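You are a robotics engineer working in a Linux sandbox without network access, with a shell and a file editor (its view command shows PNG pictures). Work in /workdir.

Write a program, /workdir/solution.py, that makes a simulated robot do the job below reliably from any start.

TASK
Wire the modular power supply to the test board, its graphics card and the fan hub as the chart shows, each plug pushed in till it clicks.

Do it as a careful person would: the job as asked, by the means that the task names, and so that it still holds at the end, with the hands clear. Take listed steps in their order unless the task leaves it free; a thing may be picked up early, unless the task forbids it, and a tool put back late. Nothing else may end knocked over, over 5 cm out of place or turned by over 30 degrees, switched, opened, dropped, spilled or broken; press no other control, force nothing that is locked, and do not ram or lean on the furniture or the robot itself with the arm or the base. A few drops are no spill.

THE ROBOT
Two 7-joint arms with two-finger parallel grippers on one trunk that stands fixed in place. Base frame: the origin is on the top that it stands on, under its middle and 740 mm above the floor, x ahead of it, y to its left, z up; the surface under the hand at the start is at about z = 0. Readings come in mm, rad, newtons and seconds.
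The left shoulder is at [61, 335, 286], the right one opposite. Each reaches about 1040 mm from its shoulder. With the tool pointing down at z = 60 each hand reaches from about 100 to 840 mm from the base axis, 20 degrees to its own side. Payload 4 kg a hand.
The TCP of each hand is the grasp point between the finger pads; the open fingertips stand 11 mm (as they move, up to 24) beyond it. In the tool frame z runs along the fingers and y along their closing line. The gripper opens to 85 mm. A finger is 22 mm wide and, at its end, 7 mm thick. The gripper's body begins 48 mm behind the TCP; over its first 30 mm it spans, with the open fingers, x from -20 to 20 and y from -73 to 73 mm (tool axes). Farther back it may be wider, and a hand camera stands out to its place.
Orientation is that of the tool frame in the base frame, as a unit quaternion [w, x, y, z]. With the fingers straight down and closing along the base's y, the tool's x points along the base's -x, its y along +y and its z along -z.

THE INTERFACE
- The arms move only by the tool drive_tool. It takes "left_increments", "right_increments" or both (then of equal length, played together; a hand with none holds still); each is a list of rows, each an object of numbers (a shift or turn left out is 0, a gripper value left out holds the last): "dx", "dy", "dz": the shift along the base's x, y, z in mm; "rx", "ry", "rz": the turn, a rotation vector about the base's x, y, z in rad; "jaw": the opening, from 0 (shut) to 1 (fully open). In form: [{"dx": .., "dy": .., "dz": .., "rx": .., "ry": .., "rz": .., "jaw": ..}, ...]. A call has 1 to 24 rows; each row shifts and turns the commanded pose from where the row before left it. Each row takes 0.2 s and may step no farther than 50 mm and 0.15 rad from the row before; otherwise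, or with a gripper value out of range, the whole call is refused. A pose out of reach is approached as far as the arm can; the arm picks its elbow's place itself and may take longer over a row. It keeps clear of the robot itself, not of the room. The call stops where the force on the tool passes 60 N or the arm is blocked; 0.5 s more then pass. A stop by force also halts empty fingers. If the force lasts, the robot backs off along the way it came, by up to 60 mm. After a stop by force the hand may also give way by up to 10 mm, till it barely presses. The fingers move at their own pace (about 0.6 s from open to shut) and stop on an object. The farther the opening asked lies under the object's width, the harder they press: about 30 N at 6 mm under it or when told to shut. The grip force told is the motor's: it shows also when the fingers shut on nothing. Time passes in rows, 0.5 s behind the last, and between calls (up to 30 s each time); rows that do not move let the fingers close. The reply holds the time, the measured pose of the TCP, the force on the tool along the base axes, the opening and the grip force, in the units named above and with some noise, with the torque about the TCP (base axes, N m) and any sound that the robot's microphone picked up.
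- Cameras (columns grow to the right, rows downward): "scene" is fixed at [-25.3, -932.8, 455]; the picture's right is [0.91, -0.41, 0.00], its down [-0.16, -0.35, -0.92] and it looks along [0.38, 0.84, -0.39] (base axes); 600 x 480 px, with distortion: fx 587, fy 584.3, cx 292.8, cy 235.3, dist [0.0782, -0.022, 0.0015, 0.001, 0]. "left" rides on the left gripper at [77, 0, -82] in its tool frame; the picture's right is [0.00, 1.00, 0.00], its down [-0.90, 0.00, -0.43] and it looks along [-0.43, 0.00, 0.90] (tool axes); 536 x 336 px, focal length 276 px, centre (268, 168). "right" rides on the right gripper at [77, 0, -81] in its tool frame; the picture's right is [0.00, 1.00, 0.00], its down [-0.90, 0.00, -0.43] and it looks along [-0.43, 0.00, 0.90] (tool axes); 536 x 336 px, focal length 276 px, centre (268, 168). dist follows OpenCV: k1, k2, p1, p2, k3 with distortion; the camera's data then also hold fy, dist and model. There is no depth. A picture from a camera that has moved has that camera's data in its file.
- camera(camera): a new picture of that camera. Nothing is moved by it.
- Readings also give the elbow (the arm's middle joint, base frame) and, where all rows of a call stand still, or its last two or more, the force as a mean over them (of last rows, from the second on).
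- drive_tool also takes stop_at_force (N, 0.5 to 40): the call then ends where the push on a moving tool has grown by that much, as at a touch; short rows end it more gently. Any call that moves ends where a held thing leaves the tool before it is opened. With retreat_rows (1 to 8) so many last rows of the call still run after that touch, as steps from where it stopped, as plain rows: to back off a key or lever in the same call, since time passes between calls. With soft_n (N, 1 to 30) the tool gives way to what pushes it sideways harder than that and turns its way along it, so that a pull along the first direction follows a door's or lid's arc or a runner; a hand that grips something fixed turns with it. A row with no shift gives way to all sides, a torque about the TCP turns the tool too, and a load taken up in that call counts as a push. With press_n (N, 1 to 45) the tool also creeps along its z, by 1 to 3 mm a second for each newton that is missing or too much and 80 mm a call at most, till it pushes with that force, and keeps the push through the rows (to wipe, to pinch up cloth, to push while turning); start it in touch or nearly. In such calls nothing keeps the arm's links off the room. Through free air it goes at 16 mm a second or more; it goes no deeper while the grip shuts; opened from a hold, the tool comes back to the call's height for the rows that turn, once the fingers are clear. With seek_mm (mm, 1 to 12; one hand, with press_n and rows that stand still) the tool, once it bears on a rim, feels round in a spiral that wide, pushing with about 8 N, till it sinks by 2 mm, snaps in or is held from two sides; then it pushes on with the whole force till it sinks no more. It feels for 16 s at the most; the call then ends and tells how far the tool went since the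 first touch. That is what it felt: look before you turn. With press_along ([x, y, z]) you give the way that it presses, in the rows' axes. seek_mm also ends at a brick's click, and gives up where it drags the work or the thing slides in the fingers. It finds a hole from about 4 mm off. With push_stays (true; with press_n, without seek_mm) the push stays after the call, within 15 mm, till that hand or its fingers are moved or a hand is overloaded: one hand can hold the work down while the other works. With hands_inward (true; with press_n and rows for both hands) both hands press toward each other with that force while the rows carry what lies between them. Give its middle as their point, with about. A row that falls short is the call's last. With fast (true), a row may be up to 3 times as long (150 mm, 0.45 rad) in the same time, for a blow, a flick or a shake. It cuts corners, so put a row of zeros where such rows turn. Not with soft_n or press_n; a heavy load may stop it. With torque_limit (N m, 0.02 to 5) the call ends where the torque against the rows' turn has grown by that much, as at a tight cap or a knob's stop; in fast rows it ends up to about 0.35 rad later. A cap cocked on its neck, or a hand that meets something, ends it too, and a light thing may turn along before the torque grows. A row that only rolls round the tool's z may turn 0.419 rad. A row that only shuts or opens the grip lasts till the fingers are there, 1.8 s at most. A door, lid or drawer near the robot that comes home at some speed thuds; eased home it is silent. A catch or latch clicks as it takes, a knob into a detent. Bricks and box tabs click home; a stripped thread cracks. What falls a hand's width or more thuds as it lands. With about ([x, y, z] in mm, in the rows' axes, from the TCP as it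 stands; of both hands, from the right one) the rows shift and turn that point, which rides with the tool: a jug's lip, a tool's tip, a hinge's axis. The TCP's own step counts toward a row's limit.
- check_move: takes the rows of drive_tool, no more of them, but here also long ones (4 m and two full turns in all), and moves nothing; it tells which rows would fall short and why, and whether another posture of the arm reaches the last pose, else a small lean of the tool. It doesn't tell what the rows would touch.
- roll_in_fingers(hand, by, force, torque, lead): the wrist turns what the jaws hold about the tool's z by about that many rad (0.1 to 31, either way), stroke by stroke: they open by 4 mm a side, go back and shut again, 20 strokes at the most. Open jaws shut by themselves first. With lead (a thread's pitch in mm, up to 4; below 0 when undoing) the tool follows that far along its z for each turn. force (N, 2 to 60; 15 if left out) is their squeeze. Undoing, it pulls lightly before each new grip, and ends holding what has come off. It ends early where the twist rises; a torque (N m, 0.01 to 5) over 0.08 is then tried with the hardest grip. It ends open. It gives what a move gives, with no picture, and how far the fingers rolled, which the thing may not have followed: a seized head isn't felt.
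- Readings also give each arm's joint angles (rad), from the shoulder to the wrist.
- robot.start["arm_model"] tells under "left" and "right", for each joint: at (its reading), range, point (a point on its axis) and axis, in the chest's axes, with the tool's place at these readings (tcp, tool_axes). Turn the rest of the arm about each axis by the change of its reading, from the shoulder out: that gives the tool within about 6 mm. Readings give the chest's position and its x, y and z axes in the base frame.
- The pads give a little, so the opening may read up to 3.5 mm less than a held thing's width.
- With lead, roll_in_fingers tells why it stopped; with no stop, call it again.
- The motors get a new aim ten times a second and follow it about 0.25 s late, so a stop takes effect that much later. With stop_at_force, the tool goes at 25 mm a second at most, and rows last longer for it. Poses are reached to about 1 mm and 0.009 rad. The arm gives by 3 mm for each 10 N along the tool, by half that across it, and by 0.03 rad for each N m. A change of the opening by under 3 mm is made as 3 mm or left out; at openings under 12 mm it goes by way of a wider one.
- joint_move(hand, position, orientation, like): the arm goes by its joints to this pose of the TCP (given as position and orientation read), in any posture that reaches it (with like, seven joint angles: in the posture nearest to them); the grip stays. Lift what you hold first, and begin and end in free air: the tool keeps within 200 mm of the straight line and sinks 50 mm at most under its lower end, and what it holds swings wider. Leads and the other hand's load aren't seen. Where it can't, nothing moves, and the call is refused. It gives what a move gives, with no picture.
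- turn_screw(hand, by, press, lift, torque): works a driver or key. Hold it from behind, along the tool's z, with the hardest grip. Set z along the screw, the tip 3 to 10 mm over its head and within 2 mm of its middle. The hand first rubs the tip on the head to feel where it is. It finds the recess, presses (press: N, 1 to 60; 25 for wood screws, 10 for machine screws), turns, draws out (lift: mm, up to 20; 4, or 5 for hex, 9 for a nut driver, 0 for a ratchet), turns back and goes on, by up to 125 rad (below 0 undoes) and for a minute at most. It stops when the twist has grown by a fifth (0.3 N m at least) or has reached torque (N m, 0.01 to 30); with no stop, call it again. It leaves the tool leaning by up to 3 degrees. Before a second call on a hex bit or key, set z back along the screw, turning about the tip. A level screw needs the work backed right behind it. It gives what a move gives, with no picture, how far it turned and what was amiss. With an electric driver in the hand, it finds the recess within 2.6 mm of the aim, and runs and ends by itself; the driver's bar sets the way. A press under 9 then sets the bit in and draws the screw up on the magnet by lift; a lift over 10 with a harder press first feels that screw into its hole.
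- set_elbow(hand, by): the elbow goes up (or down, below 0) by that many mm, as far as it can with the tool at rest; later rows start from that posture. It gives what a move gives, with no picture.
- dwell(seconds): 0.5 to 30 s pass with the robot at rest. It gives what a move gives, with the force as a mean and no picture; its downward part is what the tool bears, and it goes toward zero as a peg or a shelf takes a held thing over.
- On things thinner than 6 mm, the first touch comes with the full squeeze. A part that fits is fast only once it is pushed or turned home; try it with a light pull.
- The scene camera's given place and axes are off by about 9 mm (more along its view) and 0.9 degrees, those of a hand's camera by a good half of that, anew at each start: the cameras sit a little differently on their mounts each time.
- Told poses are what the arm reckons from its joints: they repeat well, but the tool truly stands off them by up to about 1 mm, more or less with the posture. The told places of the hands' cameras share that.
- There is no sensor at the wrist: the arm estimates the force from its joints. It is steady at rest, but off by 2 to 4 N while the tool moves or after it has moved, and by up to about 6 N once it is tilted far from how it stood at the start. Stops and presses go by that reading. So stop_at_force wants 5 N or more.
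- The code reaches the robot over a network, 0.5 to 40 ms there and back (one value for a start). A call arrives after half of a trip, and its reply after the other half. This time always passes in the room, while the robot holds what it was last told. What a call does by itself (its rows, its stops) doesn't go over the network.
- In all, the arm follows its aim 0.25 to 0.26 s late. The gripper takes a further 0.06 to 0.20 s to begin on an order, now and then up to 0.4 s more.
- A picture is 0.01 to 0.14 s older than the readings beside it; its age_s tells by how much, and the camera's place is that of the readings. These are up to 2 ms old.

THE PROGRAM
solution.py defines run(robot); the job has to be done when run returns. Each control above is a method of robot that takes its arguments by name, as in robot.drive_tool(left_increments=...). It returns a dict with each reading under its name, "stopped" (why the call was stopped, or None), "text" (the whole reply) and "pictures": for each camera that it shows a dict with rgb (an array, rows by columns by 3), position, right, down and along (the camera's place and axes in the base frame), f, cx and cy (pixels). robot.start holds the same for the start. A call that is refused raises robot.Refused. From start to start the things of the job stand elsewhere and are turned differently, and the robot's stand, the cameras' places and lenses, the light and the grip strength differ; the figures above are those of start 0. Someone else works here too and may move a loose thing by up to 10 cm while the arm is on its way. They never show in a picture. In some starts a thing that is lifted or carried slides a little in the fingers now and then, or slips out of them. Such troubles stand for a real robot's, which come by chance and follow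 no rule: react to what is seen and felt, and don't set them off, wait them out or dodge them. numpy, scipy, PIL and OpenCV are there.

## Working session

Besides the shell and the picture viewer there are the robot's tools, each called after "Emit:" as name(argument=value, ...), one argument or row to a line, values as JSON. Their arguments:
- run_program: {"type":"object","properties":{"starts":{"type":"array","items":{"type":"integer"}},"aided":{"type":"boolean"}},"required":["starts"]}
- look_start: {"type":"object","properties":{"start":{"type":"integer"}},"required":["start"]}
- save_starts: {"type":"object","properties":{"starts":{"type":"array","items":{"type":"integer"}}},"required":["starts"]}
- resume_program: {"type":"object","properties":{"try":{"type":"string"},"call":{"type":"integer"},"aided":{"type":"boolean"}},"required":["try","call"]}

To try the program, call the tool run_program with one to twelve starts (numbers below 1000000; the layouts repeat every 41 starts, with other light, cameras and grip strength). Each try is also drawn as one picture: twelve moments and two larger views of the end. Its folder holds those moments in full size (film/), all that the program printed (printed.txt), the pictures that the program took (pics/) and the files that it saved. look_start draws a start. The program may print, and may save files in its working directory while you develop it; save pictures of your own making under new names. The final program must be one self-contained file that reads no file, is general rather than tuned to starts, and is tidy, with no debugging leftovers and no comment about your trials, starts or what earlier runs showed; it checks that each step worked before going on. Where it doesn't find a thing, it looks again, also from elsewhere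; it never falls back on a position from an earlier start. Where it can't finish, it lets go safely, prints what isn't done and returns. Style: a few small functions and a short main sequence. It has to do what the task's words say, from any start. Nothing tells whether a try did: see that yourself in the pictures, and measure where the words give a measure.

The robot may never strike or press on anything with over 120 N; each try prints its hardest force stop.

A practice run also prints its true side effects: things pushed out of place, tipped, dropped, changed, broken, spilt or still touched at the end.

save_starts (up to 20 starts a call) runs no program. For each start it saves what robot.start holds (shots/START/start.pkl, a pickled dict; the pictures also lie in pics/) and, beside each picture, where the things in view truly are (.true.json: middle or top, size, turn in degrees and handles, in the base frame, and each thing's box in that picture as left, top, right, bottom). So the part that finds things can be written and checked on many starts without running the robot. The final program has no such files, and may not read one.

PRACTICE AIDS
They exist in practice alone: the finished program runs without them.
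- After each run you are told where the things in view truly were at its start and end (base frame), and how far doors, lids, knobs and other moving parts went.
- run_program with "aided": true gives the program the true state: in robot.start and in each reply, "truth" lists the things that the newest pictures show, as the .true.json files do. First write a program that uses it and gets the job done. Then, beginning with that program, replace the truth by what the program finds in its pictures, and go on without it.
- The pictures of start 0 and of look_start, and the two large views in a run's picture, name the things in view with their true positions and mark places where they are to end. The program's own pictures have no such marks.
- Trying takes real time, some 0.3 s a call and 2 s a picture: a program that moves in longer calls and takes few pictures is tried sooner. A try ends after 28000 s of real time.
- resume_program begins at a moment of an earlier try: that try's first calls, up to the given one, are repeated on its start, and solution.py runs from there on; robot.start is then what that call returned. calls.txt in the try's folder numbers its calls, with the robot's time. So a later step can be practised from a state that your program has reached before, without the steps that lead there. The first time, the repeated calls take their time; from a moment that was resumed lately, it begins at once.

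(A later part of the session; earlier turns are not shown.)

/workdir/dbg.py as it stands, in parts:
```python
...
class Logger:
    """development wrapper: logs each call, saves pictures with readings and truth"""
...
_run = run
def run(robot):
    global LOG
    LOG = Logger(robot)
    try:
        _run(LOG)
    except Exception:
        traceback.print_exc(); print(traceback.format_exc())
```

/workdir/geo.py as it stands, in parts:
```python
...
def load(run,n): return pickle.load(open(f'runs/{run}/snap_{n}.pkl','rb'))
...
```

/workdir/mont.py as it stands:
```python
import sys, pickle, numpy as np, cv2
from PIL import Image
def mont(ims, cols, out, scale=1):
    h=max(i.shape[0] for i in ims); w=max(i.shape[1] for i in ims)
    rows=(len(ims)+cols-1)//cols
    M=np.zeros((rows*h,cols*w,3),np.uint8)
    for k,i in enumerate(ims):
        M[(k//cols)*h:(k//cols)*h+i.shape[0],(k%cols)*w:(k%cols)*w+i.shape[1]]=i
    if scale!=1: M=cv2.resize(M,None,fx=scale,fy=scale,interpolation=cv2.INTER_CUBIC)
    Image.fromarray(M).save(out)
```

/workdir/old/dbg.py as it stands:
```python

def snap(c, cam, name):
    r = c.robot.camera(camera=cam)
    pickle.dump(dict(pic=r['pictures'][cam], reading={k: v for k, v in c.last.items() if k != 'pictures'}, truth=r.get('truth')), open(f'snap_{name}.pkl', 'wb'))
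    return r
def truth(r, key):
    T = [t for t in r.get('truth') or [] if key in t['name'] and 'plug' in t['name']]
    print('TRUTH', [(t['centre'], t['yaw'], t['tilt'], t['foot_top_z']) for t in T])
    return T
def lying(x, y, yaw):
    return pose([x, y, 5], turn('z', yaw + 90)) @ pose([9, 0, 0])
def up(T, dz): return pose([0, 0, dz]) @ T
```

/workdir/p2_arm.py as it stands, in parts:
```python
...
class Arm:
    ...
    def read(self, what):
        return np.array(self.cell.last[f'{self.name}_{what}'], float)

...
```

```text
truly, at the end (base frame, mm): twenty-four-pin power lead middle [225.0, -320.0, 6.0]; black twenty-four-pin plug middle [329.0, -320.0, 7.0], turned -115.0 degrees; black twenty-four-pin plug middle [293.0, -398.0, 7.0], turned -115.0 degrees; eight-pin power lead middle [295.0, 366.0, 6.0]; white eight-pin plug middle [377.0, 299.0, 7.0], turned 61.0 degrees; white eight-pin plug middle [328.0, 255.0, 7.0], turned 12.0 degrees; six-pin power lead middle [351.0, 252.0, 9.0]; red six-pin plug middle [460.0, 298.0, 9.0], turned -77.0 degrees; red six-pin plug middle [443.0, 178.0, 7.0], turned -122.0 degrees; four-pin power lead middle [406.0, -370.0, 3.0]; blue four-pin plug middle [500.0, -352.0, 7.0], turned -95.0 degrees; blue four-pin plug middle [495.0, -406.0, 7.0], turned -95.0 degrees; wiring chart middle [569.0, 172.0, 133.0], turned -96.0 degrees
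[[ -1.    -0.    -0.   545.33]
 [ -0.     1.     0.    43.54]
 [  0.     0.    -1.   310.81]
 [  0.     0.     0.     1.  ]] [[ -1.    0.   -0.  541.1]
 [  0.    1.    0.   44.4]
 [  0.    0.   -1.  313.1]
 [  0.    0.    0.    1. ]]
    #1 jm r 1.8 [381.3, -272.1, 346.7] e 0.3 q [-1.1, 0.5, -1.7, 1.7, 0.4, 1.5, 2.4] dq 0.09 F [0.7, -0.8, 1.2] w 85.1  
    #2 jm r 3.4 [289.5, -249.8, 329.6] e 0.7 q [-1.5, 0.3, -2.1, 1.9, 0.3, 1.4, 2.4] dq 0.15 F [0.3, -0.5, 0.4] w 85.1  
    #3 snap 0 right
    #4 jm r 5.5 [311.3, -254.3, 327.8] e 0.3 q [-1.6, 0.2, -2.1, 1.9, 0.2, 1.4, 2.0] dq 0.16 F [0.0, 0.4, 0.6] w 85.1  
    #5 jm r 7.4 [320.0, -249.8, 320.0] e 0.2 q [-1.8, 0.1, -2.1, 1.9, 0.1, 1.3, 1.6] dq 0.21 F [-1.0, -0.6, -0.1] w 85.1  
    #6 snap 1 right
    #7 jm r 9.4 [342.0, -257.2, 311.4] e 0.2 q [-1.6, -0.1, -1.6, 1.8, -0.1, 1.4, 1.2] dq 0.24 F [0.0, 0.3, 0.8] w 85.1  
    #8 jm r 12.2 [350.2, -249.7, 319.5] e 0.6 q [-1.5, -0.2, -1.6, 1.8, -0.2, 1.3, 0.5] dq 0.26 F [-1.2, -1.0, 0.6] w 85.1  
    #9 snap 2 right
    #10 dr r 13.3 [350.1, -249.7, 319.9] F [-1.5, -0.5, 0.6] T [-0.04, -0.18, 0.01] w 50.2 0.0   
    #11 snap 3 right
    #12 dr r 14.4 [350.1, -249.7, 319.9] F [-1.6, -0.6, 0.7] T [-0.04, -0.19, 0.01] w 20.1 0.1   
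    #13 snap 4 right
    #14 jm l 16.3 [362.7, 0.6, 429.8] e 0.6 q [0.2, 0.2, -0.6, 1.3, -0.1, 1.4, 2.5] dq 0.02 F [0.3, 0.3, -1.6] w 85.1  
    #15 jm l 18.5 [289.7, 170.2, 329.7] e 0.5 q [-0.3, -0.1, -0.9, 1.8, -0.1, 1.4, 2.6] dq 0.06 F [0.7, 0.3, -0.4] w 85.1  
    #16 snap 5 left
    #17 jm l 21.1 [309.6, 170.3, 326.7] e 0.4 q [-0.5, 0.0, -1.1, 1.8, 0.0, 1.3, 2.0] dq 0.19 F [-0.2, 1.2, -0.3] w 85.1  
    #18 jm l 23.7 [320.1, 170.0, 319.7] e 0.3 q [-1.3, -0.2, -1.5, 1.8, -0.2, 1.4, 1.7] dq 0.22 F [0.4, 1.2, 0.4] w 85.1  
    #19 snap 6 left
    #20 jm l 26.3 [342.9, 174.5, 320.7] e 0.7 q [-1.5, -0.2, -1.7, 1.7, -0.2, 1.4, 1.1] dq 0.11 F [-1.6, 0.8, -1.2] w 85.1  
    #21 jm l 29.0 [350.2, 169.8, 320.0] e 0.3 q [-1.6, -0.3, -1.7, 1.7, -0.3, 1.4, 0.4] dq 0.12 F [-0.1, -0.7, -1.1] w 85.1  
    #22 snap 7 left
    #23 dr l 30.2 [350.2, 169.8, 320.0] F [-0.2, -0.7, -1.1] T [0.06, 0.08, -0.19] w 50.5 0.0   
    #24 snap 8 left
    #25 dr l 31.1 [350.2, 169.8, 320.0] F [-0.1, -0.7, -1.1] T [0.07, 0.08, -0.2] w 20.5 0.0   
    #26 snap 9 left
```

```bash
cd /workdir; ls runs; cat runs/*_start12/printed.txt | cut -c1-200
```

```text
002_start1
004_start10
005_start10
006_start10
007_start10
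008_start10
009_start10
010_start10
011_start10
012_start0
012_start12
012_start14
012_start17
012_start20
012_start21
012_start25
012_start26
012_start3
012_start38
012_start5
012_start9
[[ -1.    -0.    -0.   459.19]
 [ -0.     1.     0.   -65.95]
 [  0.     0.    -1.   361.6 ]
 [  0.     0.     0.     1.  ]] [[ -1.    0.    0.  455.2]
 [  0.    1.    0.  -64.2]
 [  0.    0.   -1.  364.4]
 [  0.    0.    0.    1. ]]
    #1 jm r 2.2 [365.8, -434.2, 404.2] e 0.2 q [-0.3, -0.0, 0.3, 1.6, -0.2, 1.5, -2.6] dq 0.14 F [0.6, 0.8, -0.1] w 85.2  
    #2 jm r 4.6 [323.3, -329.9, 410.1] e 0.3 q [-0.8, -0.3, -0.4, 1.8, -0.3, 1.5, -2.6] dq 0.02 F [0.9, 1.6, -0.3] w 85.2  
    #3 jm r 6.8 [290.1, -250.1, 330.0] e 0.1 q [-1.3, -0.5, -1.0, 1.9, -0.4, 1.6, -2.7] dq 0.03 F [-0.9, 0.7, 2.7] w 85.2  
    #4 snap 0 right
    #5 jm r 9.9 [286.5, -267.1, 318.2] e 0.7 q [-1.4, -0.3, -1.2, 1.9, -0.3, 1.5, -1.9] dq 0.05 F [1.1, 0.0, -0.4] w 85.2  
    #6 jm r 12.9 [283.4, -272.0, 307.1] e 0.4 q [-1.5, -0.2, -1.5, 1.9, -0.1, 1.5, -1.1] dq 0.15 F [-0.3, -0.3, 1.6] w 85.2  
    #7 jm r 16.4 [288.3, -271.9, 303.0] e 0.7 q [-1.6, -0.1, -1.6, 1.9, -0.1, 1.5, -0.2] dq 0.21 F [2.2, -0.6, 0.7] w 85.2  
    #8 jm r 19.6 [301.6, -264.3, 305.4] e 0.6 q [-1.6, -0.0, -1.8, 1.9, 0.0, 1.4, 0.7] dq 0.25 F [-2.4, 0.5, -0.2] w 85.2  
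    #9 jm r 22.1 [319.8, -250.2, 319.6] e 0.5 q [-1.3, 0.3, -1.9, 1.9, 0.3, 1.4, 1.3] dq 0.14 F [-1.5, 1.0, 0.5] w 85.2  
    #10 snap 1 right
    #11 jm r 24.7 [337.5, -253.9, 311.9] e 0.5 q [-1.1, 0.2, -1.6, 1.8, 0.2, 1.4, 0.7] dq 0.21 F [-2.8, -1.0, -0.2] w 85.2  
    #12 jm r 26.8 [349.8, -250.0, 320.2] e 0.3 q [-1.0, 0.1, -1.3, 1.8, 0.1, 1.3, 0.2] dq 0.22 F [1.7, 1.1, -0.3] w 85.2  
    #13 snap 2 right
    #14 dr r 27.9 [349.8, -250.0, 320.2] F [1.8, 1.2, -0.4] T [-0.26, 0.36, 0.16] w 50.0 0.1   
    #15 snap 3 right
    #16 dr r 29.1 [349.7, -250.0, 320.1] F [1.7, 1.2, -0.4] T [-0.25, 0.34, 0.17] w 20.0 0.0   
    #17 snap 4 right
    #18 jm l 31.1 [317.6, -34.1, 456.4] e 0.6 q [0.4, 0.2, -0.6, 1.2, -0.1, 1.5, 2.4] dq 0.02 F [0.6, -1.6, 0.5] w 85.2  
    #19 jm l 33.6 [290.3, 170.5, 329.9] e 0.6 q [-0.3, -0.1, -0.9, 1.8, -0.1, 1.4, 2.6] dq 0.05 F [-0.8, -1.9, 0.8] w 85.2  
    #20 snap 5 left
    #21 jm l 36.3 [309.8, 169.6, 326.8] e 0.5 q [-0.6, -0.0, -1.1, 1.8, -0.0, 1.3, 2.0] dq 0.16 F [0.7, 0.7, 0.2] w 85.2  
    #22 jm l 38.6 [320.0, 169.9, 319.6] e 0.4 q [-1.3, -0.2, -1.5, 1.8, -0.2, 1.4, 1.7] dq 0.22 F [-0.2, -1.2, 1.4] w 85.2  
    #23 snap 6 left
    #24 jm l 41.3 [342.9, 174.7, 320.8] e 0.5 q [-1.5, -0.3, -1.7, 1.7, -0.3, 1.4, 1.1] dq 0.12 F [-0.5, -0.5, 0.9] w 85.2  
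    #25 jm l 44.0 [350.0, 170.3, 320.3] e 0.4 q [-1.6, -0.3, -1.7, 1.7, -0.3, 1.4, 0.4] dq 0.12 F [-0.3, -1.3, 1.2] w 85.2  
    #26 snap 7 left
    #27 dr l 45.0 [349.9, 170.3, 320.3] F [-0.3, -1.3, 1.1] T [0.1, 0.07, -0.14] w 50.4 0.0   
    #28 snap 8 left
    #29 dr l 46.1 [349.9, 170.3, 320.3] F [-0.4, -1.4, 1.4] T [0.11, 0.07, -0.13] w 20.4 0.1   
    #30 snap 9 left
```

```bash
cd /workdir && python3 - <<'EOF'
s=open('dbg.py').read()
s=s.replace("""    global LOG
    LOG = Logger(robot)
    try:
        _run(LOG)
    except Exception:
        traceback.print_exc(); print(traceback.format_exc())
""","""    global LOG
    import sys
    out = sys.stdout
    sys.stdout = open('log.txt', 'w', buffering=1)
    LOG = Logger(robot)
    try:
        _run(LOG)
    except Exception:
        print(traceback.format_exc())
    sys.stdout.close(); sys.stdout = out
    print('\\n'.join(l[:110] for l in open('log.txt').read().split('\\n') if l and not l.startswith(' '))[-420:])
""")
open('dbg.py','w').write(s)
EOF
cat > g2.py <<'EOF'
import pickle, glob, numpy as np, cv2
from mont import mont
def snap(run, n): return pickle.load(open(glob.glob(f'/workdir/runs/{run}/snap_{n:03d}.pkl')[0], 'rb'))
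EOF
python3 -c "
from g2 import *
ims=[snap(f'012_start{s}',n)['pic']['rgb'] for s in (12,21,26,38) for n in (0,2,5)]
mont(ims,3,'v/a.png')
"
```

```text
(no output)
```

View /workdir/v/a.png

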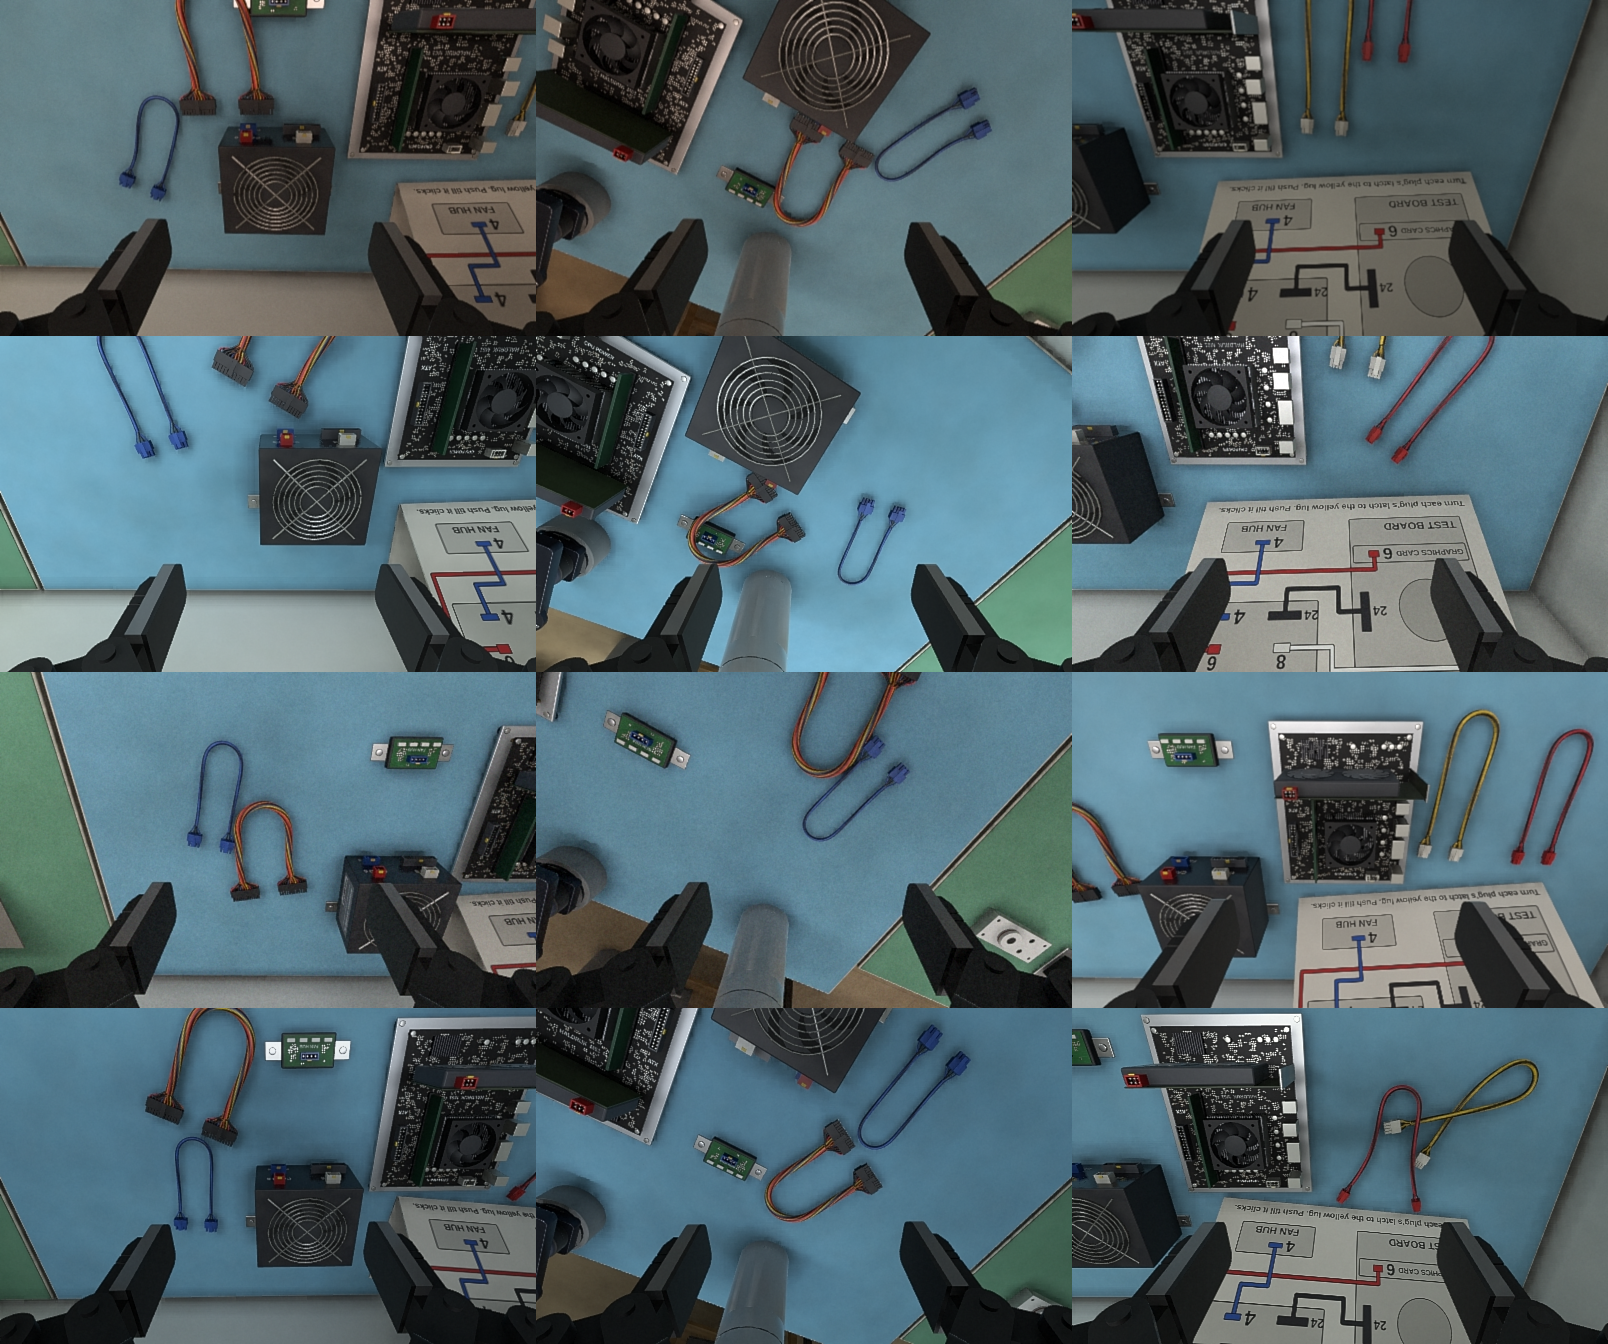

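```bash
cd /workdir && cat > t_col.py <<'EOF'
from g2 import *
from geo import proj
import collections
S=(0,3,5,9,12,14,17,20,21,25,26,38)
def feat(rgb):
    l=np.log(cv2.GaussianBlur(rgb.astype(np.float32),(0,0),0.8)+6)
    return np.dstack([l[...,0]-l[...,1],l[...,2]-l[...,1],l[...,1]])
out=collections.defaultdict(list)
for s in S:
    for n in (0,1,2,5,6,7):
        d=snap(f'012_start{s}',n);F=feat(d['pic']['rgb'])
        m=(F[...,1]-F[...,0]>0.3)&(F[...,2]>4.2)
        mat=np.median(F[m],0)
        if n in (0,2,5): print(s,n,mat.round(2),m.mean().round(2),(np.percentile(F[m],[5,95],0)-mat).round(2).tolist())
        for t in d['truth']:
            if 'plug' in t['name'] and 'box' in t:
                l,tp,r,b=t['box'];u,v=(l+r)//2,(tp+b)//2
                if 5<u<530 and 5<v<200: out[t['name']].append(F[v,u]-mat)
for k,v in out.items(): print(k,len(v));print(np.percentile(v,[3,25,50,75,97],0).round(2).T)
EOF
python3 t_col.py
```

```text
0 0 [-0.37  0.12  5.14] 0.5 [[-0.02, -0.01, -0.35], [0.03, 0.02, 0.06]]
0 2 [-0.37  0.12  5.19] 0.58 [[-0.01, -0.01, -0.38], [0.03, 0.01, 0.09]]
0 5 [-0.43  0.16  4.93] 0.41 [[-0.02, -0.01, -0.32], [0.08, 0.01, 0.17]]
3 0 [-0.31  0.09  4.87] 0.53 [[-0.01, -0.01, -0.29], [0.02, 0.01, 0.07]]
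3 2 [-0.31  0.09  4.96] 0.63 [[-0.01, -0.01, -0.27], [0.02, 0.02, 0.09]]
3 5 [-0.36  0.11  4.88] 0.44 [[-0.02, -0.01, -0.26], [0.04, 0.01, 0.19]]
5 0 [-0.34  0.1   4.83] 0.49 [[-0.02, -0.01, -0.39], [0.03, 0.02, 0.07]]
5 2 [-0.34  0.1   4.85] 0.58 [[-0.02, -0.01, -0.32], [0.03, 0.02, 0.16]]
5 5 [-0.35  0.15  4.64] 0.39 [[-0.02, -0.02, -0.3], [0.04, 0.01, 0.16]]
9 0 [-0.3   0.14  4.9 ] 0.45 [[-0.01, -0.01, -0.35], [0.03, 0.01, 0.07]]
9 2 [-0.3   0.14  4.88] 0.54 [[-0.01, -0.01, -0.25], [0.03, 0.01, 0.13]]
9 5 [-0.3   0.13  4.65] 0.37 [[-0.02, -0.02, -0.23], [0.03, 0.02, 0.21]]
12 0 [-0.23  0.11  4.6 ] 0.01 [[-0.02, -0.05, -0.36], [0.03, 0.21, 0.25]]
12 2 [-0.21  0.13  4.54] 0.01 [[-0.03, -0.06, -0.31], [0.05, 0.31, 0.29]]
12 5 [-0.32  0.09  4.47] 0.35 [[-0.01, -0.01, -0.17], [0.02, 0.01, 0.21]]
14 0 [-0.28  0.08  4.86] 0.54 [[-0.01, -0.01, -0.21], [0.02, 0.01, 0.08]]
14 2 [-0.28  0.08  4.87] 0.62 [[-0.01, -0.01, -0.22], [0.02, 0.01, 0.1]]
14 5 [-0.32  0.09  4.72] 0.46 [[-0.02, -0.02, -0.27], [0.03, 0.02, 0.19]]
17 0 [-0.33  0.11  4.81] 0.55 [[-0.02, -0.02, -0.3], [0.02, 0.02, 0.11]]
17 2 [-0.33  0.11  4.77] 0.62 [[-0.02, -0.02, -0.26], [0.02, 0.02, 0.14]]
17 5 [-0.36  0.1   4.88] 0.5 [[-0.01, -0.01, -0.33], [0.03, 0.01, 0.16]]
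20 0 [-0.33  0.13  5.  ] 0.57 [[-0.02, -0.01, -0.42], [0.02, 0.02, 0.12]]
20 2 [-0.33  0.13  5.04] 0.65 [[-0.02, -0.01, -0.31], [0.02, 0.02, 0.07]]
20 5 [-0.29  0.1   5.  ] 0.49 [[-0.01, -0.01, -0.31], [0.02, 0.01, 0.13]]
21 0 [-0.38  0.13  5.1 ] 0.48 [[-0.02, -0.01, -0.49], [0.03, 0.03, 0.11]]
21 2 [-0.38  0.13  5.07] 0.54 [[-0.01, -0.01, -0.4], [0.04, 0.02, 0.13]]
21 5 [-0.34  0.13  4.9 ] 0.38 [[-0.02, -0.01, -0.28], [0.03, 0.02, 0.17]]
25 0 [-0.35  0.16  5.02] 0.43 [[-0.01, -0.01, -0.47], [0.04, 0.02, 0.12]]
25 2 [-0.35  0.16  4.92] 0.51 [[-0.01, -0.01, -0.38], [0.04, 0.02, 0.14]]
25 5 [-0.37  0.17  4.44] 0.29 [[-0.01, -0.01, -0.19], [0.02, 0.02, 0.13]]
26 0 [-0.32  0.12  4.95] 0.54 [[-0.02, -0.01, -0.3], [0.02, 0.02, 0.09]]
26 2 [-0.32  0.12  4.9 ] 0.6 [[-0.02, -0.02, -0.26], [0.02, 0.02, 0.06]]
26 5 [-0.32  0.12  4.97] 0.52 [[-0.01, -0.01, -0.32], [0.03, 0.01, 0.11]]
38 0 [-0.38  0.16  4.79] 0.49 [[-0.01, -0.01, -0.34], [0.04, 0.02, 0.12]]
38 2 [-0.38  0.16  4.79] 0.58 [[-0.01, -0.01, -0.27], [0.03, 0.02, 0.11]]
38 5 [-0.36  0.13  4.76] 0.41 [[-0.01, -0.01, -0.29], [0.04, 0.01, 0.15]]
```

```bash
cd /workdir && ls && cat mk.sh && cat p1_head.py && cat p2_arm.py
```

```text
base.py
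cal1.py
cal10r.npy
dbg.py
e_survey.py
g2.py
geo.py
lay.py
layout.pkl
mk.sh
mont.py
motion.py
old
p1_head.py
p2_arm.py
pics
runs
shots
solution.py
start0
t_col.py
v
#!/bin/bash
cat "$@" > solution.py
"""Wires the modular power supply to the test board, its graphics card and the fan hub.

Lengths are in mm. A plug's frame has x along its nose, z towards its latch and its origin on the front of its body.
A socket's frame is that of the plug seated in it.
"""
import itertools
from types import SimpleNamespace as Record

import cv2
import numpy as np
from numpy.linalg import inv, norm
from scipy.optimize import least_squares
from scipy.spatial.transform import Rotation as Rot

random = np.random.default_rng(0)


class Trouble(Exception):
    """A step did not work out."""


# ---------------------------------------------------------------- geometry

def turn(axes, *degrees):
    return Rot.from_euler(axes, degrees if len(axes) > 1 else degrees[0], degrees=True).as_matrix()


def pose(place=(0, 0, 0), axes=np.eye(3)):
    place, axes = np.asarray(place, float), np.asarray(axes)
    T = np.zeros(np.broadcast_shapes(place.shape[:-1], axes.shape[:-2]) + (4, 4))
    T[..., :3, :3], T[..., :3, 3], T[..., 3, 3] = axes, place, 1
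    return T


def apply(T, points):
    """Points (n, 3) carried by one pose or by a stack of poses."""
    points = np.asarray(points, float)
    return points @ np.swapaxes(T[..., :3, :3], -1, -2) + (T[..., :3, 3] if points.ndim == 1 else T[..., None, :3, 3])


def unit(v):
    return v / (norm(v, axis=-1, keepdims=True) + 1e-9)


def raised(T, by):
    return pose([0, 0, by]) @ T


def change(A, B):
    """Shift and rotation vector from pose A to pose B."""
    return B[:3, 3] - A[:3, 3], Rot.from_matrix(B[:3, :3] @ A[:3, :3].T).as_rotvec()


def between(*poses):
    """Poses in short steps from the first pose (left out) through the others."""
    path = []
    for A, B in zip(poses, poses[1:]):
        move, spin = change(A, B)
        n = int(max(1, np.ceil(norm(move) / 130), np.ceil(norm(spin) / 0.6)))
        path += [pose(A[:3, 3] + move * k / n, Rot.from_rotvec(spin * k / n).as_matrix() @ A[:3, :3]) for k in range(1, n + 1)]
    return path


def box_gap(points, low, high):
    """Signed distance from points to a box."""
    out = np.maximum(low - points, points - high)
    return norm(np.maximum(out, 0), axis=-1) + np.minimum(out.max(-1), 0)


# ---------------------------------------------------------------- arms

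LIMITS = np.array([[-3.05, 3.05], [-2.19, 2.19], [-3.05, 3.05], [0.04, 2.53], [-3.05, 3.05], [-2.04, 2.04], [-3.05, 3.05]])
UPPER, FORE, HAND = 421.0, 314.5, 309.5
HAND_BALLS = np.array([[0, 0, -70, 25], [0, 48, -66, 20], [0, -48, -66, 20], [0, 32, -34, 17], [0, -32, -34, 17], [0, 0, -110, 40],
                       [0, 0, -160, 46], [0, 0, -230, 46], [0, 0, -310, 55], [83, 0, -94, 20], [55, 25, -160, 22], [55, -25, -160, 22]], float)
RADII = np.r_[55, 55, 60, 70, 50, 45, HAND_BALLS[:, 3]]
BLOCKED = 100


def tip(width):
    """How far the fingertips stand beyond the TCP at an opening."""
    return 11 + 0.93 * (np.sqrt(57.15 ** 2 - (width / 2 - 4.8) ** 2) - 43)


class Arm:
    def __init__(self, cell, name):
        self.cell, self.name = cell, name
        self.side = 1 if name == 'left' else -1
        self.shoulder = np.array([60., 330 * self.side, 286])
        self.signs = np.array([-self.side, 1, self.side, 1, self.side, 1, self.side])
        self.aim = self.tool
        self.mount = np.eye(4)

    def read(self, what):
        return np.array(self.cell.last[f'{self.name}_{what}'], float)

    @property
    def tool(self):
        return pose(self.read('position'), Rot.from_quat(np.roll(self.read('orientation'), -1)).as_matrix())

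    @property
    def joints(self):
        return self.read('joint angles')

    @property
    def other(self):
        return self.cell.right if self.side > 0 else self.cell.left

    def forward(self, q):
        """Tool poses and the middles of the balls that stand for the arm, at joint angles (n, 7)."""
        q = np.atleast_2d(q) * self.signs
        upper = Rot.from_euler('ZYZ', q[:, :3]).as_matrix()
        fore = upper @ Rot.from_euler('Y', q[:, 3:4]).as_matrix()
        hand = fore @ Rot.from_euler('ZYZ', q[:, 4:]).as_matrix() * [-1, -1, 1]
        elbow = self.shoulder + UPPER * upper[:, :, 2]
        T = pose(elbow + FORE * fore[:, :, 2] + HAND * hand[:, :, 2], hand)
        links = [self.shoulder + k * UPPER * upper[:, :, 2] for k in (0.3, 0.55, 0.8, 1)] + [elbow + k * FORE * fore[:, :, 2] for k in (0.3, 0.65)]
        return T, np.concatenate([np.stack(links, 1), apply(T, HAND_BALLS[:, :3])], 1)

    def postures(self, T):
        """Joint angles that put the tool at T, for many places of the elbow; stretched out where T is too far."""
        wrist = apply(T, [0, 0, -HAND])
        way, span = unit(wrist - self.shoulder), np.clip(norm(wrist - self.shoulder), 150, UPPER + FORE - 0.01)
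        near = (UPPER ** 2 - FORE ** 2 + span ** 2) / (2 * span)
        up, swing = unit([0, 0, 1.] - way * way[2]), np.radians(np.arange(-80, 81, 8))[:, None]
        elbow = near * way + np.sqrt(max(UPPER ** 2 - near ** 2, 1)) * (np.cos(swing) * up + np.sin(swing) * np.cross(way, up))
        upper, fore = unit(elbow), unit(span * way - elbow)
        hinge = unit(np.cross(upper, fore))
        first = Rot.from_matrix(np.stack([np.cross(hinge, upper), hinge, upper], -1)).as_euler('ZYZ')
        last = Rot.from_matrix(np.stack([np.cross(hinge, fore), hinge, fore], 1) @ T[:3, :3] * [-1, -1, 1]).as_euler('ZYZ')
        bend = np.arccos(np.clip((upper * fore).sum(1), -1, 1))
        both = lambda e: (e, e * [1, -1, 1] + [np.pi, 0, np.pi])
        q = np.vstack([np.c_[a, bend, b] for a in both(first) for b in both(last)]) * self.signs
        return (q + np.pi) % (2 * np.pi) - np.pi

    def cost(self, q, others=None):
        """How badly postures near the joints' limits, the things around and the other arm (at joint angles `others`)."""
        balls = self.forward(q)[1]
        room = np.minimum(q - LIMITS[:, 0], LIMITS[:, 1] - q)
        cost = (4 * np.clip(1 - room / 0.3, 0, 2) ** 2 + BLOCKED * (room < 0.06)).sum(1) + BLOCKED * (q[:, 3] < 0.3) + (707 - balls[:, 3, 2]) / 400
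        gaps = self.cell.clearance(balls)
        gaps[:, 5:] = np.minimum(gaps[:, 5:], box_gap(balls[:, 5:], self.shoulder - [20, 20, 286], self.shoulder + 20) - 35)
        there = self.other.forward(self.other.joints if others is None else others)[1][0]
        gaps = np.minimum(gaps, (norm(balls[:, :, None] - there, axis=-1) - RADII).min(2)) - RADII
        return cost + (6 * np.clip(1 - gaps / np.where(RADII > 44, 60, 20), 0, 2) ** 2 + BLOCKED * (gaps < 0)).sum(1)

    def plan(self, path, start=None, others=None):
        """The cheapest chain of postures along tool poses, running on from the joint angles `start` if given."""
        last, total, trail = (self.joints if start is None else start)[None], np.zeros(1), []
        for T in path:
            q = self.postures(T)
            jump = np.abs(q[:, None] - last[None])
            free = start is None and not trail
            through = total + (0.03 * (jump ** 2).sum(2) if free else 0.3 * (jump ** 2).sum(2) + BLOCKED * (jump.max(2) > 1.3))
            trail.append((q, through.argmin(1)))
            total, last = through.min(1) + self.cost(q, others), q
        k, chain = total.argmin(), []
        for q, back in reversed(trail):
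            chain.insert(0, q[k])
            k = back[k]
        return total.min(), chain

    def move_joints(self, T, q):
        self.cell.call('joint_move', hand=self.name, position=T[:3, 3].tolist(), like=q.tolist(),
                       orientation=np.roll(Rot.from_matrix(T[:3, :3]).as_quat(), 1).tolist())
        self.aim = T

    def follow(self, *goals):
        """Moves the tool along straight lines through the goals."""
        path = between(self.tool, *goals)
        cost, chain = self.plan(path, self.joints)
        if cost >= BLOCKED:
            raise Trouble(f'no free way for the {self.name} arm')
        for T, q in zip(path, chain):
            self.move_joints(T, q)

    def reach(self, goal, q=None):
        """Brings the empty hand to a goal by any free way."""
        if q is None:
            cost, (q,) = self.plan([goal])
            if cost >= BLOCKED:
                raise Trouble(f'the {self.name} arm cannot get there')
        start, share = self.joints, np.linspace(0, 1, 11)[1:, None]
        vias = (start + q) / 2 + random.normal(size=(160, 7)) * np.linspace(0, 0.7, 160)[:, None]
        ways = np.concatenate([start + (vias - start)[:, None] * share, vias[:, None] + (q - vias)[:, None] * share[:-1]], 1)
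        low = np.clip(1 - self.forward(ways.reshape(-1, 7))[0][:, 2, 3] / 220, 0, 1)
        costs = (self.cost(ways.reshape(-1, 7)) + 6 * low ** 2).reshape(len(vias), -1).mean(1) + norm(vias - start, axis=1) + norm(q - vias, axis=1)
        via = vias[costs.argmin()]
        legs = [(start, via), (via, q)] if norm(via - (start + q) / 2) > 0.25 else [(start, q)]
        steps = [a + (b - a) * k for a, b in legs for k in np.linspace(0, 1, int(np.abs(b - a).max() / 0.8) + 2)[1:]]
        for step in steps[:-1]:
            self.move_joints(self.forward(step)[0][0], step)
        self.move_joints(goal, q)

    def drive(self, rows, **options):
        reply = self.cell.call('drive_tool', **{self.name + '_increments': rows}, **options)
        if reply['stopped'] or options.get('press_n'):
            self.aim = self.tool
        return reply

    def shift(self, goal, step=25., **options):
        """A short straight move from the commanded pose."""
        move, spin = change(self.aim, goal)
        n = int(np.clip(np.ceil(max(norm(move) / step, norm(spin) / 0.1)), 1, 24))
        self.aim = goal
        return self.drive([dict(zip(('dx', 'dy', 'dz', 'rx', 'ry', 'rz'), (np.r_[move, spin] / n).tolist()))] * n, **options)

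    def jaws(self, width):
        self.drive([{'jaw': float(np.clip(width / 85, 0, 1))}])
        return float(self.read('width'))
```

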